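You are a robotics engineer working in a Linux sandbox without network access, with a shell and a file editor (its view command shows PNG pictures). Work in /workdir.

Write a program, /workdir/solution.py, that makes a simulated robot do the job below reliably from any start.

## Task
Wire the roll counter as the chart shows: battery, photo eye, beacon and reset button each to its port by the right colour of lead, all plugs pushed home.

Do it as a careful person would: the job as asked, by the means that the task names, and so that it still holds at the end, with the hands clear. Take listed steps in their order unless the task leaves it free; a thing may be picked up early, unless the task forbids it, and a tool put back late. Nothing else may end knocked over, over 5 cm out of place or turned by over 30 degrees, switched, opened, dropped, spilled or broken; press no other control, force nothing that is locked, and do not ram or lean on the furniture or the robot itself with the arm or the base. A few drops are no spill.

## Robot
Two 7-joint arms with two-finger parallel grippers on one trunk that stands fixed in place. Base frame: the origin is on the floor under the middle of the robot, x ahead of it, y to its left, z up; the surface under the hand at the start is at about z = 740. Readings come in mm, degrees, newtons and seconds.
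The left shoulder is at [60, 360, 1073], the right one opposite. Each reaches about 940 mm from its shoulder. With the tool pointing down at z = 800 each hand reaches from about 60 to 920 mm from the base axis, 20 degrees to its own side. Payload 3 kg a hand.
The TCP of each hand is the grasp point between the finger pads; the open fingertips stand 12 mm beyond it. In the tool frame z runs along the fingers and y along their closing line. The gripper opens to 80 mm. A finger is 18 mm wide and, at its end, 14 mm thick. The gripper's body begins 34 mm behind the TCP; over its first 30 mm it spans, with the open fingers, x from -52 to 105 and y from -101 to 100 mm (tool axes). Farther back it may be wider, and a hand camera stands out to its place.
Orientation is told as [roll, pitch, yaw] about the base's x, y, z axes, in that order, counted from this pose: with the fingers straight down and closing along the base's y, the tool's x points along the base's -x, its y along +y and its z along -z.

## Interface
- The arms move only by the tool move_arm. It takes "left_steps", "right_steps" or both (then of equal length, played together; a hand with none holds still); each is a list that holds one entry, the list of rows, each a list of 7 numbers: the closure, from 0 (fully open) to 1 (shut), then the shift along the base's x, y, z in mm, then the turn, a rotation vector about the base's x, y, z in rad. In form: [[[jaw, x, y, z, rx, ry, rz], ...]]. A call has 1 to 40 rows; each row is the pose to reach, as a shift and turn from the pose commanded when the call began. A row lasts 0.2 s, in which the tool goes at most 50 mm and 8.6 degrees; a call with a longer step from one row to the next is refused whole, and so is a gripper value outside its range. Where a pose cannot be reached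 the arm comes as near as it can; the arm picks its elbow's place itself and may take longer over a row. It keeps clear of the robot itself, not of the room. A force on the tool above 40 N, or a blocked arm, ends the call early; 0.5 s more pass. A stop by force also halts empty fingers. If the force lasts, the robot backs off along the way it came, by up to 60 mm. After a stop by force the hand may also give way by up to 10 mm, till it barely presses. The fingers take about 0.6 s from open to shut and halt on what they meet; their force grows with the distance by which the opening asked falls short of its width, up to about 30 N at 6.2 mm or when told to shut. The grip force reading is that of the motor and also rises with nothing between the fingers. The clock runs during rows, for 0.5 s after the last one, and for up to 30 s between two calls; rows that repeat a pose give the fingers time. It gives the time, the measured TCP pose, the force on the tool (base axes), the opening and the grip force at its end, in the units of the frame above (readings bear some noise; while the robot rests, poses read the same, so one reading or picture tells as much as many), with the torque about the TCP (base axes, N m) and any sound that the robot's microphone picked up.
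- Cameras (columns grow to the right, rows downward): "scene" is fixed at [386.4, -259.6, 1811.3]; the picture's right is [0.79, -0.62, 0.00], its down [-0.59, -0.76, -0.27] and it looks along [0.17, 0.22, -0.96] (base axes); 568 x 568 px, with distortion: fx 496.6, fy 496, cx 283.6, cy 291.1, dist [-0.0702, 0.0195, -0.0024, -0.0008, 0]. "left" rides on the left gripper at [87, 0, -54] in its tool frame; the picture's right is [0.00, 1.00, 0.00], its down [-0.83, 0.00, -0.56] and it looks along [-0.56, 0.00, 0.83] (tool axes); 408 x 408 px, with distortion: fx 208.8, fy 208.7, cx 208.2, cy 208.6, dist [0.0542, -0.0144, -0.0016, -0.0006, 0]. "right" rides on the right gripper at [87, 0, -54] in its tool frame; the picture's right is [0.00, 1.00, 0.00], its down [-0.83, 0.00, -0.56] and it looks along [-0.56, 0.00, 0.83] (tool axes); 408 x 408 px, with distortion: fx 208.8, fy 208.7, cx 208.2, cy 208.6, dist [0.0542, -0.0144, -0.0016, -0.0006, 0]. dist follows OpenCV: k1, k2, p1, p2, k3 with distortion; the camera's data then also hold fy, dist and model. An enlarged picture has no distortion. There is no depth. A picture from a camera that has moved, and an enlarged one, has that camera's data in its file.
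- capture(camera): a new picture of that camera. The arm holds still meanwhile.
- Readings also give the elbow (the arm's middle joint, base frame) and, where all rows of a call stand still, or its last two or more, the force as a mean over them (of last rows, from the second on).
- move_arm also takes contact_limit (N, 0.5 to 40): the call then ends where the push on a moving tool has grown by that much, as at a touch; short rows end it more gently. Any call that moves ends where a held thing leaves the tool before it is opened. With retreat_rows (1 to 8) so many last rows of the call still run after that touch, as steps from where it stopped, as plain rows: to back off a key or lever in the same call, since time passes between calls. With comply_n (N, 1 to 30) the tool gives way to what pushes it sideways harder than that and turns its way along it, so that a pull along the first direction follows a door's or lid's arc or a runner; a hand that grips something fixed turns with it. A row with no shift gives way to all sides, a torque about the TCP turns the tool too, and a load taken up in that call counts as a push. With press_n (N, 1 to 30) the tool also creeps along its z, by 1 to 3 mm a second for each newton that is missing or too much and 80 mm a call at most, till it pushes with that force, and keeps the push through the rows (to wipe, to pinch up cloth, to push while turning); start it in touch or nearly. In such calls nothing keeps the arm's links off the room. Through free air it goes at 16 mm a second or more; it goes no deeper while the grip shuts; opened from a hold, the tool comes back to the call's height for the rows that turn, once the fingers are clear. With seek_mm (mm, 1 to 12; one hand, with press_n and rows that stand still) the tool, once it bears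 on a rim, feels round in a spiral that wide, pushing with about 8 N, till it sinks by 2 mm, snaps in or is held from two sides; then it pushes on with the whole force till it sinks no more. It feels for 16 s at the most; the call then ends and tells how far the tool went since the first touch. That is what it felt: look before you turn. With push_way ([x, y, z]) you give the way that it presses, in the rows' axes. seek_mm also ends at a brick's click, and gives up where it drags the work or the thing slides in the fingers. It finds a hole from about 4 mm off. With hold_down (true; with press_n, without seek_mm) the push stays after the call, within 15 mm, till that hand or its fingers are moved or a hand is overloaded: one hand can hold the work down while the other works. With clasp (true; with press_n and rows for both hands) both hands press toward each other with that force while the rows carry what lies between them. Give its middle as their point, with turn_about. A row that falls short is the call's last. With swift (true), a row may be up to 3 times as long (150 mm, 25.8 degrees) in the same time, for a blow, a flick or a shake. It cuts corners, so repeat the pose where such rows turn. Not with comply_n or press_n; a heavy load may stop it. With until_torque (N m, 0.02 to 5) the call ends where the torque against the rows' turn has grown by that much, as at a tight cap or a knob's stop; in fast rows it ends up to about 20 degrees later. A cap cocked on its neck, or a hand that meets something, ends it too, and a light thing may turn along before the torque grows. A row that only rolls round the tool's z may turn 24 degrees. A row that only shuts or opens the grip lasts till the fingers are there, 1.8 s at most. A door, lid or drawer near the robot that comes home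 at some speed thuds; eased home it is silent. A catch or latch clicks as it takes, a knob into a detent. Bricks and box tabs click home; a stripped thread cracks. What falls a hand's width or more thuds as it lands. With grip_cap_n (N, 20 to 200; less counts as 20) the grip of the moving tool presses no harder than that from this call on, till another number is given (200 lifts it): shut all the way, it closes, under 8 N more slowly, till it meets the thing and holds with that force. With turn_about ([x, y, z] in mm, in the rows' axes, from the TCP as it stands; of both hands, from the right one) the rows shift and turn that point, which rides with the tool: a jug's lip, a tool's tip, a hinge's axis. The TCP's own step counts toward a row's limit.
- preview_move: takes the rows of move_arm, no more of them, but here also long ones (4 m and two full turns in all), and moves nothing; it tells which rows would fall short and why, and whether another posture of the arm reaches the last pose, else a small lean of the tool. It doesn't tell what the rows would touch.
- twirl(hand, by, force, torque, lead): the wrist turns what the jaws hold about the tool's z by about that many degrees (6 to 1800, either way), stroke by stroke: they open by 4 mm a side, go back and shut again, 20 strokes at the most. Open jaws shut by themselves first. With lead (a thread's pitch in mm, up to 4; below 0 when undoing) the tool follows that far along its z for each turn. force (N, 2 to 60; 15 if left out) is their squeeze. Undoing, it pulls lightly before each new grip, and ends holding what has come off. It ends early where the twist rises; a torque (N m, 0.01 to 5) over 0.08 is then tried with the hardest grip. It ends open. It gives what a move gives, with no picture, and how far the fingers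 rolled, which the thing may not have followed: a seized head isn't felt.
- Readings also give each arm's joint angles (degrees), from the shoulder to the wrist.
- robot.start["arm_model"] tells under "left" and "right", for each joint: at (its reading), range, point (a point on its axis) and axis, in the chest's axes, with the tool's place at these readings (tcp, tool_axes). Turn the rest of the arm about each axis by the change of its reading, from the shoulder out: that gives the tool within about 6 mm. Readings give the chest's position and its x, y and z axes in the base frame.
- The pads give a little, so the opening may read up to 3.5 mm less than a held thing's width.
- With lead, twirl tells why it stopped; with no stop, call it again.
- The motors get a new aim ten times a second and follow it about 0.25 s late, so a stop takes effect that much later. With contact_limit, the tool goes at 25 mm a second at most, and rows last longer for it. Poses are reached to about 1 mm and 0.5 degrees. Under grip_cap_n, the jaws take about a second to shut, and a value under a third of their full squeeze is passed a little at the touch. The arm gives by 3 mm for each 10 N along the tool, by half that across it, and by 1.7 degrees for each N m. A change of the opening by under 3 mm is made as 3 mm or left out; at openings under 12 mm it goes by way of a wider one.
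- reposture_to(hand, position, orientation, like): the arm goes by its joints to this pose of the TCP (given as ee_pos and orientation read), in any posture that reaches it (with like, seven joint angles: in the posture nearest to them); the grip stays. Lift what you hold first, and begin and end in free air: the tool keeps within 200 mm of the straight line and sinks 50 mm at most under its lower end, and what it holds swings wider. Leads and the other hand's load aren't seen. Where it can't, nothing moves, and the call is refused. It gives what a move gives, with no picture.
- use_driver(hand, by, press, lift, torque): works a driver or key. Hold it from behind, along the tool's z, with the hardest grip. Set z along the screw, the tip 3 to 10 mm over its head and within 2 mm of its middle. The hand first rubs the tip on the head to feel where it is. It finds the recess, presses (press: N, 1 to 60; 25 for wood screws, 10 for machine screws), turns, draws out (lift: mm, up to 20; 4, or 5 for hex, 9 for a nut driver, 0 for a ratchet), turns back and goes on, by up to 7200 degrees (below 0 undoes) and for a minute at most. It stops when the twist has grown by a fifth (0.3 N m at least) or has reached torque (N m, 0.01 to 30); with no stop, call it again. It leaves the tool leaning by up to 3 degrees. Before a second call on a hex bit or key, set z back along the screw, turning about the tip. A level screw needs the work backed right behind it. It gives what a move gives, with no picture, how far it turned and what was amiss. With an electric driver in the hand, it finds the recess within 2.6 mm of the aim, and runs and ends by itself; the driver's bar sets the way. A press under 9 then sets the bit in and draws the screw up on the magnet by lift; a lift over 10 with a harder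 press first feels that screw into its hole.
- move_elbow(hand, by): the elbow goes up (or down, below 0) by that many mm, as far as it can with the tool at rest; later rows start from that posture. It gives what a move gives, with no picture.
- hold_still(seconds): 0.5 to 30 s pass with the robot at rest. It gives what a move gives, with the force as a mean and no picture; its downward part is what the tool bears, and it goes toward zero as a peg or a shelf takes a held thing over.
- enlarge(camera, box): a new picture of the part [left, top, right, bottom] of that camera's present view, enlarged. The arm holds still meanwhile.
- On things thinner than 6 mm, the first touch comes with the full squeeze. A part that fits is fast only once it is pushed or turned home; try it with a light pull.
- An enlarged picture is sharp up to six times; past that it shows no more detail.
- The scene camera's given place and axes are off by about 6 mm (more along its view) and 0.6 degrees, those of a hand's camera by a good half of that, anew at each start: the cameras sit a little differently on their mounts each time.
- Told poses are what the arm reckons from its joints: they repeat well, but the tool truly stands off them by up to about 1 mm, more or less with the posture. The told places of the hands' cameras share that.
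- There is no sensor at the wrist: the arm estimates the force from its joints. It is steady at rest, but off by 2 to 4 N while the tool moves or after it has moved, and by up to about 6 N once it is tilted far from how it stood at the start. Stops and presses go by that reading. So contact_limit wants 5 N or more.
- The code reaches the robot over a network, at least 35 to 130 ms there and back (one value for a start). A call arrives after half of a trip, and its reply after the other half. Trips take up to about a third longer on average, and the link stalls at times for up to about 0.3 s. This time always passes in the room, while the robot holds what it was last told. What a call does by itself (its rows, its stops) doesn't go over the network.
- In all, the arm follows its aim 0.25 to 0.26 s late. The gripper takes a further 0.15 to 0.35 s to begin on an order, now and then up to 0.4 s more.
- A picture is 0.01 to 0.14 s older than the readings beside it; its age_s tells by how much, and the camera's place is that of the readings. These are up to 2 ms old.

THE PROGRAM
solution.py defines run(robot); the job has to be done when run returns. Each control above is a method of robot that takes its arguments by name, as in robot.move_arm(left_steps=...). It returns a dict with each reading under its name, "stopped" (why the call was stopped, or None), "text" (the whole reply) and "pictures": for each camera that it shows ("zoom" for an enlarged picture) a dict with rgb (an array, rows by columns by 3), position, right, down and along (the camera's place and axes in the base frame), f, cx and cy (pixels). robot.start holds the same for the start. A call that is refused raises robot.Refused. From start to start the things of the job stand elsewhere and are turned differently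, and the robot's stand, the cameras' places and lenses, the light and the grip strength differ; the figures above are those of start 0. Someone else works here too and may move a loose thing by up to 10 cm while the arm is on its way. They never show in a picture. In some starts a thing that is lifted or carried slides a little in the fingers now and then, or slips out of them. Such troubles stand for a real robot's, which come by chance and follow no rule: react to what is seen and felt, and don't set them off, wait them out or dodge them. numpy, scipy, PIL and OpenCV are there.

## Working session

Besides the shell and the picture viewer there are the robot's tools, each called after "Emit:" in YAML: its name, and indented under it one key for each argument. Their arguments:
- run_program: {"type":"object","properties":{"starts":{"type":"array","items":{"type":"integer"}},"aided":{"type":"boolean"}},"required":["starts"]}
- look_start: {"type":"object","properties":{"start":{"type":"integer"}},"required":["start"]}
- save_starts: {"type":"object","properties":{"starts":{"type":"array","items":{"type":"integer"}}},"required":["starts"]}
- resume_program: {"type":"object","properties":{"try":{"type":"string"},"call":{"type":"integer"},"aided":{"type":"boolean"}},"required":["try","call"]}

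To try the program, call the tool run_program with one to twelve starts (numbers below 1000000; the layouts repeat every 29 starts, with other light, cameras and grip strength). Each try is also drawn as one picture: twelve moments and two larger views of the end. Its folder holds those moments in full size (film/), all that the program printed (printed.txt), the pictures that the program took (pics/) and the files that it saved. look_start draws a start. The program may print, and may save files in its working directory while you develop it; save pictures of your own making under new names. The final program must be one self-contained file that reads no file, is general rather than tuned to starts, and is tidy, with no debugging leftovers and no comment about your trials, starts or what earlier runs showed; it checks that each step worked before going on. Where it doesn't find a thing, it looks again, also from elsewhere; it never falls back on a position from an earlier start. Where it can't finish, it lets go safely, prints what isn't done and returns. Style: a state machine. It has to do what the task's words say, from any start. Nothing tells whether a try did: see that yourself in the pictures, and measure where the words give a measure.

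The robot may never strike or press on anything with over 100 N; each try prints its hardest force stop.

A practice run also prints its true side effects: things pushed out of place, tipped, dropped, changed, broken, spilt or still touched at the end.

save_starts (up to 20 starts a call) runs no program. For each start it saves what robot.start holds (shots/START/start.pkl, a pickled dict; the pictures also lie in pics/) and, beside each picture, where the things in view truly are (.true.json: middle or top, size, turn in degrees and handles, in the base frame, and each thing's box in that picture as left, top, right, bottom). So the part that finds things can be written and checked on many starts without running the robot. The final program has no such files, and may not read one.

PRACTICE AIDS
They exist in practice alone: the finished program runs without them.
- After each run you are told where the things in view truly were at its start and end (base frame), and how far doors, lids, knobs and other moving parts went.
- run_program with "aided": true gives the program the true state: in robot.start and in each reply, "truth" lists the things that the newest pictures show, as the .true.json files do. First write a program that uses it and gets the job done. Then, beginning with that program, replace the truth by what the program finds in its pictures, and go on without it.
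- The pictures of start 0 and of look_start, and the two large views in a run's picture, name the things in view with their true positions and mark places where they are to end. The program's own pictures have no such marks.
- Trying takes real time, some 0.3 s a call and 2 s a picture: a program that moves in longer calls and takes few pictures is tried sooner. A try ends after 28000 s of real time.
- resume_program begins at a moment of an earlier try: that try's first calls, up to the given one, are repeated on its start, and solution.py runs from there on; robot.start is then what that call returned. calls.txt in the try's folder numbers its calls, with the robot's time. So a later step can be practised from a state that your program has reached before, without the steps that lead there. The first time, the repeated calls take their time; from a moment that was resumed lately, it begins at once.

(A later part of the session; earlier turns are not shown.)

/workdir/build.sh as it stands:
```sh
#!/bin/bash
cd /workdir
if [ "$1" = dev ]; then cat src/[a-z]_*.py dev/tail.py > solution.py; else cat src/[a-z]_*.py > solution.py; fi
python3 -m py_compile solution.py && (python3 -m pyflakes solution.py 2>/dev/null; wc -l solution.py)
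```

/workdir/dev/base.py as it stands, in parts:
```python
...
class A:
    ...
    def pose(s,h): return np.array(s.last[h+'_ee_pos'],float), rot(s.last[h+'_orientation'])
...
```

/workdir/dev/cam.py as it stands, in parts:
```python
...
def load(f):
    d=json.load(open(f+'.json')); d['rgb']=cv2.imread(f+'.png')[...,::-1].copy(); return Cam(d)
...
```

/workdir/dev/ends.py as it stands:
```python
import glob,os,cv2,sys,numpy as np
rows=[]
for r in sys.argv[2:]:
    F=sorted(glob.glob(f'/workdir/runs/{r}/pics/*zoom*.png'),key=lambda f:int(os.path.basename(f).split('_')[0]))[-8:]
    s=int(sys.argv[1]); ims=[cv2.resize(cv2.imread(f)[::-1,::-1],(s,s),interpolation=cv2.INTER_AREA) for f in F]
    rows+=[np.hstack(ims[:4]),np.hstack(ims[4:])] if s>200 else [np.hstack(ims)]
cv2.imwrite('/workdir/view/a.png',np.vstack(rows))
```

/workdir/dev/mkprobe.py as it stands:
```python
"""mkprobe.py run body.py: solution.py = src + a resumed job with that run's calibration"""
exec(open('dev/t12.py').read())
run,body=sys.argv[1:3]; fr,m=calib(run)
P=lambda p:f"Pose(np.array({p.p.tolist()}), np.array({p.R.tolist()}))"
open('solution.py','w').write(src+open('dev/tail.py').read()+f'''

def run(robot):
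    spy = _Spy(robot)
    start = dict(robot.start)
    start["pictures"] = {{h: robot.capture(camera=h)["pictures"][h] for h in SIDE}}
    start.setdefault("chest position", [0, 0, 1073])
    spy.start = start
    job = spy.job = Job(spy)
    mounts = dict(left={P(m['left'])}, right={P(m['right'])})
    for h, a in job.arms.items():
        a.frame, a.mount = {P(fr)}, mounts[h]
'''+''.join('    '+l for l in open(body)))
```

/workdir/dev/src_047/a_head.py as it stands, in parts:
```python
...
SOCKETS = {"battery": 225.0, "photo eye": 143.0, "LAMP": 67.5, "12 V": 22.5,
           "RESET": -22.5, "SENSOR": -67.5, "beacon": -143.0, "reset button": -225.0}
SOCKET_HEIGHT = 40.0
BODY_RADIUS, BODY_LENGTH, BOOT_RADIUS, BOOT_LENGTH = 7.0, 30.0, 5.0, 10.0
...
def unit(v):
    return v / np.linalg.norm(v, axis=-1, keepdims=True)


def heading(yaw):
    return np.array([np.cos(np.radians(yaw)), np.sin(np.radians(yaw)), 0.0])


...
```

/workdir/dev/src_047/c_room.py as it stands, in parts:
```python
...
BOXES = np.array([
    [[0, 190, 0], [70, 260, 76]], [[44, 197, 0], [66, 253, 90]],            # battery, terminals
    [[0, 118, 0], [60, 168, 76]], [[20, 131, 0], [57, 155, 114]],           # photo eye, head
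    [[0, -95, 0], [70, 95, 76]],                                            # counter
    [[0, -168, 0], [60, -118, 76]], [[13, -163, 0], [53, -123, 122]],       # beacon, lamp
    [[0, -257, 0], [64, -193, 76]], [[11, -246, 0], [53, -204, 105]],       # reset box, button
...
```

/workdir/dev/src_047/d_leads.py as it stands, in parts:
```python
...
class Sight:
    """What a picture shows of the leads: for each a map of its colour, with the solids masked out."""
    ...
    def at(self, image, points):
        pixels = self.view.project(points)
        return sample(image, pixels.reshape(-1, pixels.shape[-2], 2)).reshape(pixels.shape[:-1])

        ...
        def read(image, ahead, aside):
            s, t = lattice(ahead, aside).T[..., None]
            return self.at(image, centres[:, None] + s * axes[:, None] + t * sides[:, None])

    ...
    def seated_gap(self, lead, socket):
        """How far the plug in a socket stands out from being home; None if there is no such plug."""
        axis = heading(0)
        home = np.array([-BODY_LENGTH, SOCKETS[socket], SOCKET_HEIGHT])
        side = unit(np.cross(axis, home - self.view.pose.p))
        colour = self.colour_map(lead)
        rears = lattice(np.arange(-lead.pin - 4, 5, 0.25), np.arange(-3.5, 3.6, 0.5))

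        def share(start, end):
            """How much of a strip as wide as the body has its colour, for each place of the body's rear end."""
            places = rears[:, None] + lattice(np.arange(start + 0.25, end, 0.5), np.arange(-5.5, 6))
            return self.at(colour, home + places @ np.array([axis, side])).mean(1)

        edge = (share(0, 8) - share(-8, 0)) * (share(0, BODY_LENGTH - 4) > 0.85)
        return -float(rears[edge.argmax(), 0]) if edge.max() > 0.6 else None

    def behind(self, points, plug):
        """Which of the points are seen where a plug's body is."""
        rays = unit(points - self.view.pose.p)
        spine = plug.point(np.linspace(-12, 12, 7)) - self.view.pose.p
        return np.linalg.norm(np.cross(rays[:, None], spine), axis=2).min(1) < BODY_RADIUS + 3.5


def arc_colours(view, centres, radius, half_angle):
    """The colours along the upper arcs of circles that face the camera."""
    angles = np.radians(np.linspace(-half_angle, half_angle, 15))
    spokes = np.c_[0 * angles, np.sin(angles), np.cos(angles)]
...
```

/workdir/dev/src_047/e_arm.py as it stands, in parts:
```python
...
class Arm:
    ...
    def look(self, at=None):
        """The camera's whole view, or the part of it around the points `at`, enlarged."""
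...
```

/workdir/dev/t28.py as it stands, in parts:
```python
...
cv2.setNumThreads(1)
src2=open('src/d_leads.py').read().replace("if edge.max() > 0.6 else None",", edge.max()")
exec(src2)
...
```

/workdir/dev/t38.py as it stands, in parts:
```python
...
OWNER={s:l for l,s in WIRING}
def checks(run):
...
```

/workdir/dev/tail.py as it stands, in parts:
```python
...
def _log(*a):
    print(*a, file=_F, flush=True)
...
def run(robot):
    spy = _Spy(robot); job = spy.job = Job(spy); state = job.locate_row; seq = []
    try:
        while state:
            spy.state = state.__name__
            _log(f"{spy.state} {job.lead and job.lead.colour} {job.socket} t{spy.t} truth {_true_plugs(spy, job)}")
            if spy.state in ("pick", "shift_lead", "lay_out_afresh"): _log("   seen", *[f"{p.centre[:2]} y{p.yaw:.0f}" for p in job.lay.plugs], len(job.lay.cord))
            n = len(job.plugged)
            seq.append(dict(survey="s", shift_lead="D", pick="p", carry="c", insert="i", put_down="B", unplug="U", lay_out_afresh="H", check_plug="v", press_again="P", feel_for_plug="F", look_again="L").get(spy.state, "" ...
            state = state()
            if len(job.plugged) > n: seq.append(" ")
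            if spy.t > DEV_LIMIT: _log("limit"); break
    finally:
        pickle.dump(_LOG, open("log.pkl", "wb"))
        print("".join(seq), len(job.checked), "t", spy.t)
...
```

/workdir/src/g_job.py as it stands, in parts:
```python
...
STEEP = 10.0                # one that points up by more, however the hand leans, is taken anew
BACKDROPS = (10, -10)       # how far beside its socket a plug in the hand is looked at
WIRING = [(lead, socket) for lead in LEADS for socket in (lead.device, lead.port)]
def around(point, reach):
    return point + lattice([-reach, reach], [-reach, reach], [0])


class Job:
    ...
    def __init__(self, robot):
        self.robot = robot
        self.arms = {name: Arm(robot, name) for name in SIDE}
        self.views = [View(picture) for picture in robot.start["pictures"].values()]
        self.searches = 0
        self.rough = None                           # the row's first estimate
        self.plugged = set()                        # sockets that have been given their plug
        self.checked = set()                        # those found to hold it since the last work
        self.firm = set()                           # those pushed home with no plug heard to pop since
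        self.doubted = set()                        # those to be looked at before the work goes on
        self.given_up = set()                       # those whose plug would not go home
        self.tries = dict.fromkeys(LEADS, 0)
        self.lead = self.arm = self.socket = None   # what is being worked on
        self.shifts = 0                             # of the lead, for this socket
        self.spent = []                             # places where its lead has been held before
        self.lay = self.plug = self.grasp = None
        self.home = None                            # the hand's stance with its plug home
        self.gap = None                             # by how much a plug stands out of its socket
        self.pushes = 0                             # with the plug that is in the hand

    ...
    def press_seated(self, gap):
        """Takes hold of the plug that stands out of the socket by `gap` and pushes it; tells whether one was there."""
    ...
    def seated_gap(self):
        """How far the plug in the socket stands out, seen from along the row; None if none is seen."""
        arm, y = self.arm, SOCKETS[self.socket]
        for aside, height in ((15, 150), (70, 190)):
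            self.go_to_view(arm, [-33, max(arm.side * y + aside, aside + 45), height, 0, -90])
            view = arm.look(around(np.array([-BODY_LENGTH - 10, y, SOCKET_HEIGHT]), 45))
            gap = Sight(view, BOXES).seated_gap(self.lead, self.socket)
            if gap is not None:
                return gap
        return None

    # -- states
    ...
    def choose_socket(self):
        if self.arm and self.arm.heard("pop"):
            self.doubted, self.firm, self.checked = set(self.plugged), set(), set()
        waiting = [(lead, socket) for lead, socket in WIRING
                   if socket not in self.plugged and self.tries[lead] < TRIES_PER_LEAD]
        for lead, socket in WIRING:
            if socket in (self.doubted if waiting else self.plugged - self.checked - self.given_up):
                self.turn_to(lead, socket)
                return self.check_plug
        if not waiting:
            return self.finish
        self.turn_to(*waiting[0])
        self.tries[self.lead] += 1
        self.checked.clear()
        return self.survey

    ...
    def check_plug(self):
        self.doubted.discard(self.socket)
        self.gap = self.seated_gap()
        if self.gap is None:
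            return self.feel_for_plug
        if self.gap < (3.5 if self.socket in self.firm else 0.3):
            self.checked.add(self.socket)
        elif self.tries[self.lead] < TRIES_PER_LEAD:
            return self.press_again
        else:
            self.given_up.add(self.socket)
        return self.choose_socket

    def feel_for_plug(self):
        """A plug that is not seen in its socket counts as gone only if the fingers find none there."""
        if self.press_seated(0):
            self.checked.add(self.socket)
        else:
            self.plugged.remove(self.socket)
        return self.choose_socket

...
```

```bash
cd /workdir; python3 - <<'E'
def sub(f,a,b):
    s=open(f).read(); assert s.count(a)==1,(f,a,s.count(a)); open(f,'w').write(s.replace(a,b))
sub('src/d_leads.py','''        return -float(rears[edge.argmax(), 0]) if edge.max() > 0.6 else None
''','''        return -float(rears[edge.argmax(), 0]) if edge.max() > 0.6 else None

    def seam(self, socket, gap):
        """How dark a line runs between the body of the plug in a socket and its box, from 0 to 1."""
        axis = heading(0)
        nose = np.array([-gap, SOCKETS[socket], SOCKET_HEIGHT])
        side = unit(np.cross(axis, nose - self.view.pose.p))
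        ahead, aside = np.arange(-1, 2.7, 0.125), np.arange(-4.5, 4.6, 0.25)
        light = self.at(self.value, nose + ahead[:, None, None] * axis + aside[:, None] * side)
        banks = np.minimum(np.maximum.accumulate(light), np.maximum.accumulate(light[::-1])[::-1])
        return np.median((1 - light / (banks + 1e-3)).max(0))
''')
g='src/g_job.py'
sub(g,'''        self.doubted = set()                        # those to be''','''        self.nudged = set()                         # those pushed once more since the last work
        self.doubted = set()                        # those to be''')
sub(g,'''        """How far the plug in the socket stands out, seen from along the row; None if none is seen."""''',
'''        """How far the plug in the socket stands out (None if none is seen), and whether it looks flush."""''')
sub(g,'''            view = arm.look(around(np.array([-BODY_LENGTH - 10, y, SOCKET_HEIGHT]), 45))
            gap = Sight(view, BOXES).seated_gap(self.lead, self.socket)
            if gap is not None:
                return gap
        return None
''','''            sight = Sight(arm.look(around(np.array([-BODY_LENGTH - 10, y, SOCKET_HEIGHT]), 45)), BOXES)
            gap = sight.seated_gap(self.lead, self.socket)
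            if gap is not None:
                return gap, gap < 2 and sight.seam(self.socket, gap) < SEAM
        return None, False
''')
sub(g,'''        self.checked.clear()
''','''        self.checked, self.nudged = set(), set()
''')
sub(g,'''        self.gap = self.seated_gap()
''','''        self.gap, flush = self.seated_gap()
''')
sub(g,'''        if self.gap < (3.5 if self.socket in self.firm else 0.3):
            self.checked.add(self.socket)
''','''        if self.gap < (3.5 if self.socket in self.firm else 0.3):
            if not flush and self.socket not in self.nudged:
                return self.nudge
            self.checked.add(self.socket)
''')
sub(g,'''    def feel_for_plug(self):
''','''    def nudge(self):
        """A plug that holds but does not look flush gets one more push."""
        self.nudged.add(self.socket)
        self.press_seated(0)
        return self.check_plug

    def feel_for_plug(self):
''')
sub(g,'''BACKDROPS = (10, -10) ''','''SEAM = 0.22                 # a line this dark at a plug's nose is a gap
BACKDROPS = (10, -10) ''')
sub('dev/tail.py','press_again="P",','press_again="P", nudge="N",')
E
diff -r dev/src_047 src; cat > dev/t58.py <<'E'
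"""the program's own seam measure on all check pictures"""
exec(open('dev/t38.py').read().split("def one(run)")[0])
def one(run):
    out={}
    for f,v,s in checks(run):
        S=Sight(v,BOXES); g=S.seated_gap(OWNER[s],s)
        if g is not None: out[run,s]=(g,float(S.seam(s,g)))
    return out
if __name__=='__main__':
    runs=[os.path.basename(d) for d in sorted(glob.glob('runs/0*')) if os.path.basename(d)[:3] in '012 013 016 027 028 029 030 035 039 040 048 049 050'.split()]
    cv2.setNumThreads(1); R={}
    with Pool(2) as p:
        for o in p.map(one,runs,1): R.update(o)
    pickle.dump(R,open('dev/t58.pkl','wb'))
    T={(r,s):v[-1][1] for r,s,v in pickle.load(open('dev/t50.pkl','rb'))}
    print(len(R))
    for k,(g,x) in sorted(R.items(),key=lambda kv:-kv[1][1]):
        if x>0.17 or g>=2 or T.get(k): print(k,'gap',g,'seam %.2f'%x,'truth',T.get(k),'NUDGE' if x>=SEAM or g>=2 else '')
E
time python3 dev/t58.py
```

```text
diff -r dev/src_047/d_leads.py src/d_leads.py
166a167,176
>     def seam(self, socket, gap):
>         """How dark a line runs between the body of the plug in a socket and its box, from 0 to 1."""
>         axis = heading(0)
>         nose = np.array([-gap, SOCKETS[socket], SOCKET_HEIGHT])
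>         side = unit(np.cross(axis, nose - self.view.pose.p))
>         ahead, aside = np.arange(-1, 2.7, 0.125), np.arange(-4.5, 4.6, 0.25)
>         light = self.at(self.value, nose + ahead[:, None, None] * axis + aside[:, None] * side)
>         banks = np.minimum(np.maximum.accumulate(light), np.maximum.accumulate(light[::-1])[::-1])
>         return np.median((1 - light / (banks + 1e-3)).max(0))
> 
diff -r dev/src_047/g_job.py src/g_job.py
11a12
> SEAM = 0.22                 # a line this dark at a plug's nose is a gap
31a33
>         self.nudged = set()                         # those pushed once more since the last work
164c166
<         """How far the plug in the socket stands out, seen from along the row; None if none is seen."""
---
>         """How far the plug in the socket stands out (None if none is seen), and whether it looks flush."""
168,169c170,171
<             view = arm.look(around(np.array([-BODY_LENGTH - 10, y, SOCKET_HEIGHT]), 45))
<             gap = Sight(view, BOXES).seated_gap(self.lead, self.socket)
---
>             sight = Sight(arm.look(around(np.array([-BODY_LENGTH - 10, y, SOCKET_HEIGHT]), 45)), BOXES)
>             gap = sight.seated_gap(self.lead, self.socket)
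171,172c173,174
<                 return gap
<         return None
---
>                 return gap, gap < 2 and sight.seam(self.socket, gap) < SEAM
>         return None, False
225c227
<         self.checked.clear()
---
>         self.checked, self.nudged = set(), set()
349c351
<         self.gap = self.seated_gap()
---
>         self.gap, flush = self.seated_gap()
352a355,356
>             if not flush and self.socket not in self.nudged:
>                 return self.nudge
358a363,368
> 
>     def nudge(self):
>         """A plug that holds but does not look flush gets one more push."""
>         self.nudged.add(self.socket)
>         self.press_seated(0)
>         return self.check_plug
1085
('012_start68', 'SENSOR') gap 0.5 seam 0.43 truth 1.0 NUDGE
('012_start60', 'SENSOR') gap 0.25 seam 0.39 truth 1.0 NUDGE
('012_start60', 'photo eye') gap 0.5 seam 0.38 truth 1.0 NUDGE
('012_start65', 'photo eye') gap -1.0 seam 0.38 truth 1.0 NUDGE
('030_start63934', 'photo eye') gap -0.0 seam 0.36 truth None NUDGE
('012_start59', 'photo eye') gap 1.25 seam 0.36 truth 1.0 NUDGE
('012_start76', 'photo eye') gap 0.5 seam 0.36 truth 1.0 NUDGE
('012_start77', 'photo eye') gap 0.75 seam 0.33 truth 1.0 NUDGE
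('012_start68', 'LAMP') gap 2.5 seam 0.32 truth 1.0 NUDGE
('050_start599883', 'photo eye') gap 1.75 seam 0.32 truth None NUDGE
('035_start30509', 'battery') gap -1.0 seam 0.30 truth None NUDGE
('012_start68', 'beacon') gap 1.0 seam 0.30 truth 1.0 NUDGE
('012_start76', 'SENSOR') gap -0.25 seam 0.29 truth 1.0 NUDGE
('012_start66', 'photo eye') gap -0.25 seam 0.29 truth 1.0 NUDGE
('012_start82', 'beacon') gap 0.75 seam 0.26 truth 1.0 NUDGE
('012_start60', 'beacon') gap 2.75 seam 0.24 truth 1.0 NUDGE
('012_start73', 'SENSOR') gap -0.75 seam 0.24 truth 1.0 NUDGE
('012_start82', 'SENSOR') gap -1.0 seam 0.22 truth 1.0 
('012_start60', '12 V') gap 0.25 seam 0.22 truth 1.0 
('050_start834606', '12 V') gap -0.25 seam 0.21 truth None 
('012_start59', 'LAMP') gap 2.0 seam 0.20 truth 1.0 NUDGE
('039_start607106', '12 V') gap 0.25 seam 0.20 truth None 
('012_start67', 'reset button') gap 2.0 seam 0.11 truth 2.0 NUDGE
('049_start458029', 'LAMP') gap 2.0 seam 0.09 truth None NUDGE
('028_start190546', 'battery') gap -1.75 seam 0.08 truth 1.0 
('012_start59', 'RESET') gap 3.5 seam 0.05 truth 3.0 NUDGE
('040_start714501', 'beacon') gap 2.5 seam 0.05 truth None NUDGE
('040_start714501', 'RESET') gap 2.0 seam 0.04 truth None NUDGE
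('012_start82', 'battery') gap -0.75 seam 0.03 truth 1.0 
('016_start292', 'battery') gap -0.5 seam 0.02 truth 1.0 
('027_start644965', 'battery') gap -1.25 seam 0.01 truth 1.0 
real	4m38.829s
user	8m26.729s
sys	0m37.769s
```

```bash
cd /workdir; sed -i 's/^SEAM = 0.22 /SEAM = 0.18 /' src/g_job.py; grep -n "^SEAM" src/g_job.py; tail -2 runs/050_start599883/calls.txt runs/050_start834606/calls.txt 2>/dev/null || (tail -n 2 runs/050_start599883/calls.txt; tail -n 2 runs/050_start834606/calls.txt)
cat > /tmp/body2.py <<'E'
job.plugged = set(SOCKETS); job.firm = set(SOCKETS)
state, seq = job.choose_socket, []
while state:
    spy.state = state.__name__
    _log(f"{spy.state} {job.lead and job.lead.colour} {job.socket} t{spy.t}")
    if spy.state != "choose_socket": seq.append(f"{spy.state}:{job.socket}")
    state = state()
print(*seq, len(job.checked), sep=", ")
E
python3 dev/mkprobe.py 050_start599883 /tmp/body2.py && python3 -m py_compile solution.py
```

```text
12:SEAM = 0.18                 # a line this dark at a plug's nose is a gap
391 557.3 s move_arm
392 558.0 s move_arm
302 390.6 s move_arm
303 391.3 s move_arm
```

Emit:
resume_program:
  try: "050_start599883"
  call: 391

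```text
start 599883: the program ran to its end; ended at 611 s after 52 calls; force stops 0; side effects: none; picture: runs/052_start599883/film.png
truly, at the start (base frame, mm): blue lead middle [651.0, -547.0, 743.0]; blue plug middle [768.0, -527.0, 747.0], turned -91.0 degrees; blue plug middle [767.0, -570.0, 747.0], turned -91.0 degrees; red lead middle [670.0, 227.0, 743.0]; red plug middle [785.0, 237.0, 747.0], turned -96.0 degrees; red plug middle [781.0, 193.0, 747.0], turned -96.0 degrees; green lead middle [779.0, -367.0, 743.0]; green plug middle [883.0, -312.0, 747.0], turned -113.0 degrees; green plug middle [865.0, -353.0, 747.0], turned -113.0 degrees; yellow lead middle [792.0, 267.0, 743.0]; yellow plug middle [866.0, 233.0, 747.0], turned -79.0 degrees; yellow plug middle [874.0, 189.0, 747.0], turned -79.0 degrees
truly, at the end (base frame, mm): blue lead middle [616.0, -135.0, 767.0]; blue plug middle [697.0, -243.0, 780.0], turned -90.0 degrees; blue plug middle [697.0, -32.0, 780.0], turned -90.0 degrees; red lead middle [614.0, 24.0, 762.0]; red plug middle [695.0, -77.0, 780.0], turned -90.0 degrees; red plug middle [695.0, 125.0, 780.0], turned -89.0 degrees; green lead middle [620.0, -225.0, 766.0]; green plug middle [705.0, -325.0, 780.0], turned -90.0 degrees; green plug middle [705.0, -122.0, 780.0], turned -90.0 degrees; yellow lead middle [628.0, -69.0, 766.0]; yellow plug middle [697.0, -167.0, 780.0], turned -90.0 degrees; yellow plug middle [697.0, 43.0, 780.0], turned -90.0 degrees
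check_plug:battery, check_plug:12 V, check_plug:photo eye, nudge:photo eye, check_plug:photo eye, check_plug:SENSOR, check_plug:beacon, check_plug:LAMP, check_plug:reset button, check_plug:RESET, finish:RESET, report:RESET, 8
```

```bash
cd /workdir; python3 dev/mkprobe.py 050_start834606 /tmp/body2.py && python3 -m py_compile solution.py
```

```text
(no output)
```

Emit:
resume_program:
  try: "050_start834606"
  call: 302

```text
start 834606: the program ran to its end; ended at 446 s after 52 calls; force stops 0; side effects: none; picture: runs/053_start834606/film.png
truly, at the start (base frame, mm): blue lead middle [770.0, -466.0, 744.0]; blue plug middle [889.0, -449.0, 747.0], turned -93.0 degrees; blue plug middle [882.0, -492.0, 747.0], turned -91.0 degrees; red lead middle [593.0, 277.0, 743.0]; red plug middle [703.0, 241.0, 747.0], turned -119.0 degrees; red plug middle [682.0, 203.0, 747.0], turned -119.0 degrees; green lead middle [749.0, -427.0, 744.0]; green plug middle [860.0, -365.0, 747.0], turned -70.0 degrees; green plug middle [873.0, -407.0, 747.0], turned -71.0 degrees; yellow lead middle [802.0, 222.0, 743.0]; yellow plug middle [884.0, 304.0, 747.0], turned -54.0 degrees; yellow plug middle [910.0, 269.0, 747.0], turned -54.0 degrees
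truly, at the end (base frame, mm): blue lead middle [608.0, -138.0, 770.0]; blue plug middle [697.0, -243.0, 780.0], turned -90.0 degrees; blue plug middle [697.0, -33.0, 780.0], turned -90.0 degrees; red lead middle [614.0, 20.0, 763.0]; red plug middle [694.0, -78.0, 779.0], turned -90.0 degrees; red plug middle [695.0, 125.0, 780.0], turned -90.0 degrees; green lead middle [611.0, -225.0, 771.0]; green plug middle [705.0, -122.0, 780.0], turned 90.0 degrees; green plug middle [705.0, -325.0, 780.0], turned 90.0 degrees; yellow lead middle [600.0, -52.0, 769.0]; yellow plug middle [697.0, -167.0, 780.0], turned -91.0 degrees; yellow plug middle [697.0, 43.0, 780.0], turned -90.0 degrees
check_plug:battery, check_plug:12 V, nudge:12 V, check_plug:12 V, check_plug:photo eye, check_plug:SENSOR, check_plug:beacon, check_plug:LAMP, check_plug:reset button, check_plug:RESET, finish:RESET, report:RESET, 8
```

```bash
cd /workdir; sed -n '/^nudge/,/^check_plug red photo/p' runs/053_start834606/log.txt | cut -c1-190 | head -24; cat > /tmp/c3.py <<'E'
import glob,os,cv2,sys,numpy as np
F=sorted(glob.glob('/workdir/runs/053_start834606/pics/*zoom*.png'),key=lambda f:int(os.path.basename(f).split('_')[0]))[1:3]
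ims=[]
for f in F:
    im=cv2.imread(f)[::-1,::-1]; h,w=im.shape[:2]
    c=cv2.resize(im[int(h*.28):int(h*.62),0:int(w*.55)],(760,470),interpolation=cv2.INTER_CUBIC).copy()
    cv2.putText(c,os.path.basename(f),(10,25),0,.6,(255,255,255),2); ims.append(c)
cv2.imwrite('/workdir/view/b.png',np.hstack(ims))
E
python3 /tmp/c3.py
```

```text
nudge red 12 V t397.5
   take [-24.   22.5  49.6  25.    0. ] open 26 thick 14.0
   9 t402.0 l 16r [-23.4  22.1  70.4  25.   -0.3] F [1.2, 1.2, -0.4] w 25.6 g 0.0 J [ 28  52   9  85 -45  29  70]  
   10 t403.3 l 1r [-25.3  22.9  53.1  24.9  -0.3] F [0.9, 0.0, 0.0] w 25.6 g 0.2 J [ 29  53   8  85 -46  28  71] {'contact_limit': 8} 
   11 t405.4 l 8r [-22.7  22.5  49.9  25.    0.2] F [0.9, 0.2, -0.1] w 25.6 g 0.1 J [ 29  54   8  84 -45  28  71] {'contact_limit': 8} 
   12 t406.6 l 2r [-22.8  22.5  50.   25.    0.2] F [0.9, 0.2, -0.1] w 12.1 g 44.1 J [ 29  54   8  84 -45  28  71]  
   13 t408.5 l 7r [-21.5  22.5  49.1  23.9   0.2] F [-29.5, 10.1, 5.3] w 12.1 g 44.8 J [ 28  55   9  82 -44  30  69] {'press_n': 30} 
   14 t410.7 l 2r [-21.6  22.7  49.2  23.8   0.1] F [0.9, 0.6, 0.3] w 23.9 g 0.1 J [ 28  55   9  83 -44  30  69]  
   15 t411.5 l 1r [-22.5  22.8  61.1  25.2  -0.1] F [0.2, 0.6, -0.2] w 23.9 g 0.0 J [ 29  53   8  85 -45  28  70]  
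   16 t412.4 l 2r [-22.6  22.8 150.   25.1   0. ] F [0.9, -0.1, -0.9] w 23.9 g 0.1 J [ 27  43  12  88 -40  34  65]  
check_plug red 12 V t412.4
   18 t415.6 l 13r [-33.4  59.7 150.3  -0.2 -90. ] F [0.5, -1.4, -0.3] w 79.9 g 0.0 J [  5  53  40  77 -36  63 -40]  
   19 t416.4 l 1r [-33.5  59.7 150.4  -0.2 -89.8] F [0.6, -1.7, -0.1] w 79.9 g 0.1 J [  5  53  40  77 -36  63 -39]  
   20 enlarge left
   gap red 12 V (-0.0, np.False_)
choose_socket red 12 V t416.4
check_plug yellow photo eye t416.4
   22 t418.4 l 3r [-32.6 158.6 149.5   0.2 -90.3] F [-0.6, -1.5, -1.1] w 79.9 g 0.1 J [ -9  45  43  93 -35  56 -44]  
   23 t419.2 l 1r [-32.9 158.  149.7   0.2 -90.3] F [-0.7, -1.4, -0.7] w 79.9 g 0.0 J [ -9  45  43  93 -35  56 -44]  
   24 enlarge left
   gap yellow photo eye (-1.0, np.True_)
choose_socket yellow photo eye t419.2
check_plug yellow SENSOR t419.2
   26 t421.1 l 3r [-33.1  59.7 150.7  -0.1 -89.8] F [0.1, -0.3, 0.3] w 79.9 g 0.2 J [  5  53  40  77 -35  63 -39]  
```

View /workdir/view/b.png

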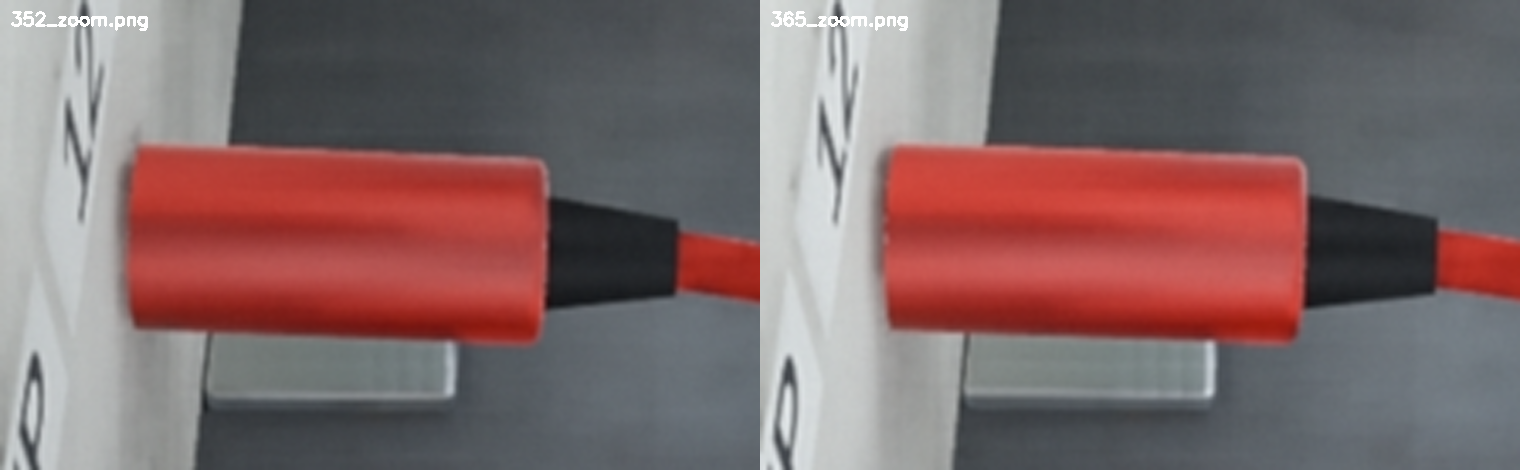

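```bash
cd /workdir; ./build.sh; cp solution.py dev/final_054.py; cp -r src dev/src_054; md5sum solution.py; awk 'length>125' solution.py | wc -l; grep -n "open(\|pickle\|truth\|_log" solution.py; python3 - <<'E'
import random,os
used={int(d.split('start')[1]) for d in os.listdir('/workdir/runs') if 'start' in d}
random.seed(54); lay=list(range(29)); random.shuffle(lay); out=[]
for l in lay+[lay[0]]:
    while True:
        n=random.randrange(100,34000)*29+l
        if n not in used and n not in out: out.append(n); break
print(out[:10],out[10:20],out[20:],sep='\n')
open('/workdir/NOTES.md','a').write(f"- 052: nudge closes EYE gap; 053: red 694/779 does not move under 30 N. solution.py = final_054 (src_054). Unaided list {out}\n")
E
```

```text
1388 solution.py
75152e0d7dece9beb66472d728f04f9d  solution.py
0
[186800, 499226, 531332, 834900, 73344, 717462, 26940, 691220, 508052, 3708]
[438638, 42000, 326160, 262210, 723086, 464248, 52090, 398279, 852212, 725996]
[339066, 837585, 457313, 467620, 33365, 924645, 449981, 649121, 750408, 799744]
```

Emit:
run_program:
  starts: [186800,499226,531332,834900,73344,717462,26940,691220,508052,3708]

```text
start 186800: the program ran to its end; ended at 395 s after 303 calls; force stops 0; side effects: none; picture: runs/054_start186800/film.png
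truly, at the start (base frame, mm): blue lead middle [818.0, -389.0, 743.0]; blue plug middle [927.0, -343.0, 747.0], turned -78.0 degrees; blue plug middle [936.0, -386.0, 747.0], turned -78.0 degrees; red lead middle [666.0, 376.0, 743.0]; red plug middle [779.0, 399.0, 747.0], turned -89.0 degrees; red plug middle [780.0, 355.0, 747.0], turned -89.0 degrees; green lead middle [756.0, -309.0, 743.0]; green plug middle [864.0, -243.0, 747.0], turned -69.0 degrees; green plug middle [879.0, -284.0, 747.0], turned -69.0 degrees; yellow lead middle [731.0, 533.0, 743.0]; yellow plug middle [839.0, 486.0, 747.0], turned -124.0 degrees; yellow plug middle [815.0, 449.0, 747.0], turned -124.0 degrees
truly, at the end (base frame, mm): blue lead middle [661.0, 12.0, 769.0]; blue plug middle [747.0, -93.0, 780.0], turned -90.0 degrees; red lead middle [664.0, 170.0, 765.0]; red plug middle [745.0, 73.0, 780.0], turned -90.0 degrees; red plug middle [745.0, 275.0, 780.0], turned -89.0 degrees; green lead middle [655.0, -76.0, 770.0]; green plug middle [755.0, -175.0, 780.0], turned -90.0 degrees; green plug middle [755.0, 28.0, 780.0], turned -90.0 degrees; yellow lead middle [651.0, 98.0, 768.0]; yellow plug middle [747.0, -17.0, 780.0], turned -91.0 degrees; yellow plug middle [747.0, 193.0, 780.0], turned -90.0 degrees

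start 499226: the program ran to its end; ended at 414 s after 308 calls; force stops 0; side effects: none; picture: runs/054_start499226/film.png
truly, at the start (base frame, mm): blue lead middle [830.0, -425.0, 743.0]; blue plug middle [914.0, -341.0, 747.0], turned -56.0 degrees; blue plug middle [938.0, -377.0, 747.0], turned -56.0 degrees; red lead middle [552.0, 327.0, 743.0]; red plug middle [665.0, 301.0, 747.0], turned -113.0 degrees; red plug middle [648.0, 261.0, 747.0], turned -113.0 degrees; green lead middle [695.0, -380.0, 743.0]; green plug middle [813.0, -335.0, 747.0], turned -79.0 degrees; green plug middle [821.0, -378.0, 747.0], turned -79.0 degrees; yellow lead middle [710.0, 406.0, 743.0]; yellow plug middle [827.0, 423.0, 747.0], turned -92.0 degrees; yellow plug middle [825.0, 379.0, 747.0], turned -92.0 degrees
truly, at the end (base frame, mm): blue lead middle [612.0, -37.0, 768.0]; blue plug middle [697.0, -143.0, 780.0], turned -90.0 degrees; blue plug middle [697.0, 68.0, 780.0], turned -90.0 degrees; red lead middle [615.0, 120.0, 765.0]; red plug middle [695.0, 23.0, 780.0], turned -90.0 degrees; red plug middle [695.0, 225.0, 780.0], turned -90.0 degrees; green lead middle [606.0, -125.0, 770.0]; green plug middle [705.0, -225.0, 780.0], turned -90.0 degrees; green plug middle [705.0, -22.0, 780.0], turned -90.0 degrees; yellow lead middle [601.0, 47.0, 768.0]; yellow plug middle [697.0, -67.0, 780.0], turned -90.0 degrees; yellow plug middle [697.0, 143.0, 780.0], turned -90.0 degrees

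start 531332: the program ran to its end; ended at 398 s after 284 calls; force stops 0; side effects: none; picture: runs/054_start531332/film.png
truly, at the start (base frame, mm): blue lead middle [799.0, -233.0, 743.0]; blue plug middle [918.0, -211.0, 747.0], turned -101.0 degrees; blue plug middle [910.0, -254.0, 747.0], turned -101.0 degrees; red lead middle [605.0, 388.0, 743.0]; red plug middle [717.0, 419.0, 747.0], turned -85.0 degrees; red plug middle [720.0, 375.0, 747.0], turned -85.0 degrees; green lead middle [541.0, -263.0, 743.0]; green plug middle [666.0, -246.0, 747.0], turned -92.0 degrees; green plug middle [664.0, -289.0, 747.0], turned -92.0 degrees; yellow lead middle [724.0, 457.0, 743.0]; yellow plug middle [841.0, 465.0, 747.0], turned -95.0 degrees; yellow plug middle [837.0, 421.0, 747.0], turned -95.0 degrees
truly, at the end (base frame, mm): blue lead middle [611.0, 15.0, 768.0]; blue plug middle [697.0, -93.0, 780.0], turned -90.0 degrees; blue plug middle [697.0, 117.0, 780.0], turned -90.0 degrees; red lead middle [614.0, 172.0, 761.0]; red plug middle [695.0, 73.0, 780.0], turned -90.0 degrees; red plug middle [695.0, 275.0, 779.0], turned -90.0 degrees; green lead middle [611.0, -72.0, 766.0]; green plug middle [705.0, -175.0, 780.0], turned -90.0 degrees; green plug middle [705.0, 28.0, 780.0], turned -90.0 degrees; yellow lead middle [611.0, 89.0, 767.0]; yellow plug middle [697.0, -17.0, 780.0], turned -90.0 degrees; yellow plug middle [697.0, 193.0, 780.0], turned -89.0 degrees

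start 834900: the program ran to its end; ended at 523 s after 351 calls; force stops 0; side effects: none; picture: runs/054_start834900/film.png
truly, at the start (base frame, mm): blue lead middle [764.0, -319.0, 743.0]; blue plug middle [866.0, -258.0, 747.0], turned -70.0 degrees; blue plug middle [880.0, -300.0, 747.0], turned -70.0 degrees; red lead middle [777.0, 318.0, 743.0]; red plug middle [893.0, 314.0, 747.0], turned -103.0 degrees; red plug middle [883.0, 271.0, 747.0], turned -103.0 degrees; green lead middle [684.0, -393.0, 744.0]; green plug middle [782.0, -314.0, 747.0], turned -56.0 degrees; green plug middle [799.0, -347.0, 747.0], turned -59.0 degrees; yellow lead middle [709.0, 454.0, 743.0]; yellow plug middle [825.0, 474.0, 747.0], turned -91.0 degrees; yellow plug middle [824.0, 430.0, 747.0], turned -91.0 degrees
truly, at the end (base frame, mm): blue lead middle [607.0, -38.0, 771.0]; blue plug middle [697.0, -143.0, 780.0], turned -90.0 degrees; blue plug middle [697.0, 68.0, 780.0], turned -90.0 degrees; red lead middle [614.0, 123.0, 761.0]; red plug middle [695.0, 23.0, 780.0], turned -90.0 degrees; red plug middle [695.0, 225.0, 780.0], turned -90.0 degrees; green lead middle [610.0, -125.0, 772.0]; green plug middle [705.0, -22.0, 780.0], turned 90.0 degrees; green plug middle [705.0, -225.0, 780.0], turned 90.0 degrees; yellow lead middle [611.0, 39.0, 767.0]; yellow plug middle [697.0, -67.0, 780.0], turned -90.0 degrees; yellow plug middle [697.0, 143.0, 780.0], turned -90.0 degrees

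start 73344: the program ran to its end; ended at 397 s after 295 calls; force stops 0; side effects: none; picture: runs/054_start73344/film.png
truly, at the start (base frame, mm): blue lead middle [813.0, -393.0, 744.0]; blue plug middle [905.0, -324.0, 747.0], turned -57.0 degrees; blue plug middle [929.0, -361.0, 747.0], turned -57.0 degrees; red lead middle [570.0, 351.0, 743.0]; red plug middle [686.0, 340.0, 747.0], turned -106.0 degrees; red plug middle [674.0, 298.0, 747.0], turned -106.0 degrees; green lead middle [698.0, -361.0, 743.0]; green plug middle [822.0, -336.0, 747.0], turned -89.0 degrees; green plug middle [822.0, -380.0, 747.0], turned -89.0 degrees; yellow lead middle [628.0, 443.0, 743.0]; yellow plug middle [746.0, 455.0, 747.0], turned -95.0 degrees; yellow plug middle [742.0, 412.0, 747.0], turned -95.0 degrees
truly, at the end (base frame, mm): blue lead middle [609.0, -39.0, 770.0]; blue plug middle [697.0, -143.0, 780.0], turned -90.0 degrees; blue plug middle [697.0, 68.0, 780.0], turned -90.0 degrees; red lead middle [614.0, 119.0, 766.0]; red plug middle [695.0, 23.0, 780.0], turned -90.0 degrees; red plug middle [695.0, 225.0, 780.0], turned -89.0 degrees; green lead middle [610.0, -122.0, 767.0]; green plug middle [705.0, -225.0, 780.0], turned -90.0 degrees; green plug middle [705.0, -22.0, 780.0], turned -90.0 degrees; yellow lead middle [600.0, 47.0, 768.0]; yellow plug middle [697.0, -67.0, 780.0], turned -90.0 degrees; yellow plug middle [697.0, 143.0, 780.0], turned -90.0 degrees

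start 717462: the program ran to its end; ended at 447 s after 335 calls; force stops 0; side effects: none; picture: runs/054_start717462/film.png
truly, at the start (base frame, mm): blue lead middle [802.0, -287.0, 743.0]; blue plug middle [893.0, -213.0, 747.0], turned -62.0 degrees; blue plug middle [914.0, -252.0, 747.0], turned -62.0 degrees; red lead middle [750.0, 394.0, 743.0]; red plug middle [857.0, 435.0, 747.0], turned -75.0 degrees; red plug middle [868.0, 392.0, 747.0], turned -75.0 degrees; green lead middle [606.0, -148.0, 743.0]; green plug middle [721.0, -201.0, 747.0], turned -125.0 degrees; green plug middle [696.0, -237.0, 747.0], turned -125.0 degrees; yellow lead middle [585.0, 493.0, 743.0]; yellow plug middle [673.0, 572.0, 747.0], turned -59.0 degrees; yellow plug middle [696.0, 535.0, 747.0], turned -59.0 degrees
truly, at the end (base frame, mm): blue lead middle [610.0, 62.0, 769.0]; blue plug middle [697.0, -43.0, 780.0], turned -90.0 degrees; blue plug middle [697.0, 168.0, 780.0], turned -90.0 degrees; red lead middle [617.0, 224.0, 762.0]; red plug middle [695.0, 123.0, 780.0], turned -90.0 degrees; red plug middle [695.0, 325.0, 780.0], turned -90.0 degrees; green lead middle [613.0, -21.0, 766.0]; green plug middle [705.0, -125.0, 780.0], turned -90.0 degrees; green plug middle [705.0, 78.0, 780.0], turned -90.0 degrees; yellow lead middle [611.0, 139.0, 767.0]; yellow plug middle [697.0, 33.0, 780.0], turned -90.0 degrees; yellow plug middle [697.0, 243.0, 780.0], turned -90.0 degrees

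start 26940: the program ran to its end; ended at 369 s after 283 calls; force stops 0; side effects: none; picture: runs/054_start26940/film.png
truly, at the start (base frame, mm): blue lead middle [622.0, -495.0, 743.0]; blue plug middle [739.0, -476.0, 747.0], turned -92.0 degrees; blue plug middle [737.0, -520.0, 747.0], turned -92.0 degrees; red lead middle [573.0, 238.0, 743.0]; red plug middle [673.0, 295.0, 747.0], turned -71.0 degrees; red plug middle [687.0, 253.0, 747.0], turned -71.0 degrees; green lead middle [806.0, -314.0, 743.0]; green plug middle [924.0, -284.0, 747.0], turned -116.0 degrees; green plug middle [905.0, -324.0, 747.0], turned -116.0 degrees; yellow lead middle [623.0, 452.0, 743.0]; yellow plug middle [733.0, 410.0, 747.0], turned -121.0 degrees; yellow plug middle [711.0, 372.0, 747.0], turned -121.0 degrees
truly, at the end (base frame, mm): blue lead middle [612.0, -87.0, 768.0]; blue plug middle [697.0, -193.0, 780.0], turned -90.0 degrees; blue plug middle [697.0, 17.0, 780.0], turned -90.0 degrees; red lead middle [614.0, 72.0, 761.0]; red plug middle [695.0, -27.0, 780.0], turned -90.0 degrees; red plug middle [695.0, 175.0, 780.0], turned -90.0 degrees; green lead middle [616.0, -168.0, 765.0]; green plug middle [705.0, -275.0, 780.0], turned -90.0 degrees; green plug middle [705.0, -72.0, 780.0], turned -90.0 degrees; yellow lead middle [610.0, -11.0, 767.0]; yellow plug middle [697.0, -117.0, 780.0], turned -90.0 degrees; yellow plug middle [697.0, 93.0, 780.0], turned -89.0 degrees

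start 691220: the program ran to its end; ended at 444 s after 324 calls; force stops 0; side effects: none; picture: runs/054_start691220/film.png
truly, at the start (base frame, mm): blue lead middle [768.0, -454.0, 743.0]; blue plug middle [879.0, -415.0, 747.0], turned -82.0 degrees; blue plug middle [886.0, -458.0, 747.0], turned -82.0 degrees; red lead middle [605.0, 276.0, 743.0]; red plug middle [699.0, 344.0, 747.0], turned -65.0 degrees; red plug middle [717.0, 304.0, 747.0], turned -65.0 degrees; green lead middle [668.0, -300.0, 743.0]; green plug middle [793.0, -287.0, 747.0], turned -94.0 degrees; green plug middle [789.0, -331.0, 747.0], turned -94.0 degrees; yellow lead middle [715.0, 429.0, 743.0]; yellow plug middle [829.0, 396.0, 747.0], turned -117.0 degrees; yellow plug middle [809.0, 357.0, 747.0], turned -117.0 degrees
truly, at the end (base frame, mm): blue lead middle [610.0, -37.0, 769.0]; blue plug middle [697.0, -143.0, 780.0], turned -90.0 degrees; blue plug middle [697.0, 67.0, 780.0], turned -90.0 degrees; red lead middle [616.0, 119.0, 766.0]; red plug middle [695.0, 23.0, 780.0], turned -90.0 degrees; red plug middle [695.0, 225.0, 780.0], turned -90.0 degrees; green lead middle [604.0, -126.0, 771.0]; green plug middle [705.0, -225.0, 780.0], turned -90.0 degrees; green plug middle [705.0, -22.0, 780.0], turned -90.0 degrees; yellow lead middle [601.0, 46.0, 768.0]; yellow plug middle [697.0, -67.0, 780.0], turned -90.0 degrees; yellow plug middle [697.0, 143.0, 780.0], turned -90.0 degrees

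start 508052: the program ran to its end; ended at 393 s after 297 calls; force stops 0; side effects: none; picture: runs/054_start508052/film.png
truly, at the start (base frame, mm): blue lead middle [711.0, -456.0, 743.0]; blue plug middle [821.0, -500.0, 747.0], turned -122.0 degrees; blue plug middle [798.0, -537.0, 747.0], turned -122.0 degrees; red lead middle [740.0, 186.0, 743.0]; red plug middle [845.0, 191.0, 747.0], turned -80.0 degrees; red plug middle [853.0, 148.0, 747.0], turned -80.0 degrees; green lead middle [820.0, -450.0, 747.0]; green plug middle [916.0, -375.0, 747.0], turned -53.0 degrees; green plug middle [942.0, -410.0, 747.0], turned -53.0 degrees; yellow lead middle [696.0, 355.0, 743.0]; yellow plug middle [814.0, 350.0, 747.0], turned -103.0 degrees; yellow plug middle [804.0, 308.0, 747.0], turned -103.0 degrees
truly, at the end (base frame, mm): blue lead middle [609.0, -139.0, 770.0]; blue plug middle [697.0, -243.0, 780.0], turned -90.0 degrees; blue plug middle [697.0, -33.0, 780.0], turned -90.0 degrees; red lead middle [615.0, 24.0, 761.0]; red plug middle [695.0, -77.0, 780.0], turned -90.0 degrees; red plug middle [695.0, 125.0, 780.0], turned -89.0 degrees; green lead middle [610.0, -224.0, 770.0]; green plug middle [705.0, -325.0, 780.0], turned -90.0 degrees; green plug middle [705.0, -122.0, 780.0], turned -90.0 degrees; yellow lead middle [611.0, -61.0, 767.0]; yellow plug middle [697.0, -167.0, 780.0], turned -90.0 degrees; yellow plug middle [697.0, 43.0, 780.0], turned -89.0 degrees

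start 3708: the program ran to its end; ended at 390 s after 294 calls; force stops 0; side effects: none; picture: runs/054_start3708/film.png
truly, at the start (base frame, mm): blue lead middle [637.0, -393.0, 743.0]; blue plug middle [747.0, -351.0, 747.0], turned -79.0 degrees; blue plug middle [755.0, -394.0, 747.0], turned -79.0 degrees; red lead middle [744.0, 395.0, 743.0]; red plug middle [859.0, 377.0, 747.0], turned -110.0 degrees; red plug middle [844.0, 336.0, 747.0], turned -110.0 degrees; green lead middle [698.0, -341.0, 744.0]; green plug middle [781.0, -249.0, 747.0], turned -53.0 degrees; green plug middle [812.0, -283.0, 747.0], turned -54.0 degrees; yellow lead middle [678.0, 515.0, 743.0]; yellow plug middle [795.0, 498.0, 747.0], turned -109.0 degrees; yellow plug middle [780.0, 456.0, 747.0], turned -109.0 degrees
truly, at the end (base frame, mm): blue lead middle [612.0, 14.0, 767.0]; blue plug middle [697.0, -93.0, 780.0], turned -90.0 degrees; blue plug middle [697.0, 118.0, 780.0], turned -90.0 degrees; red lead middle [615.0, 170.0, 765.0]; red plug middle [695.0, 73.0, 780.0], turned -90.0 degrees; red plug middle [695.0, 275.0, 780.0], turned -90.0 degrees; green lead middle [610.0, -72.0, 767.0]; green plug middle [705.0, -175.0, 780.0], turned -90.0 degrees; green plug middle [705.0, 28.0, 780.0], turned -90.0 degrees; yellow lead middle [601.0, 97.0, 767.0]; yellow plug middle [697.0, -17.0, 780.0], turned -90.0 degrees; yellow plug middle [697.0, 193.0, 780.0], turned -90.0 degrees
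```

```bash
cd /workdir; wc -c runs/054_*/printed.txt; python3 dev/ends.py 190 $(for s in 186800 499226 531332 834900 73344 717462 26940 691220 508052 3708; do echo 054_start$s; done)
```

```text
0 runs/054_start186800/printed.txt
0 runs/054_start26940/printed.txt
0 runs/054_start3708/printed.txt
0 runs/054_start499226/printed.txt
0 runs/054_start508052/printed.txt
0 runs/054_start531332/printed.txt
0 runs/054_start691220/printed.txt
0 runs/054_start717462/printed.txt
0 runs/054_start73344/printed.txt
0 runs/054_start834900/printed.txt
0 total
```

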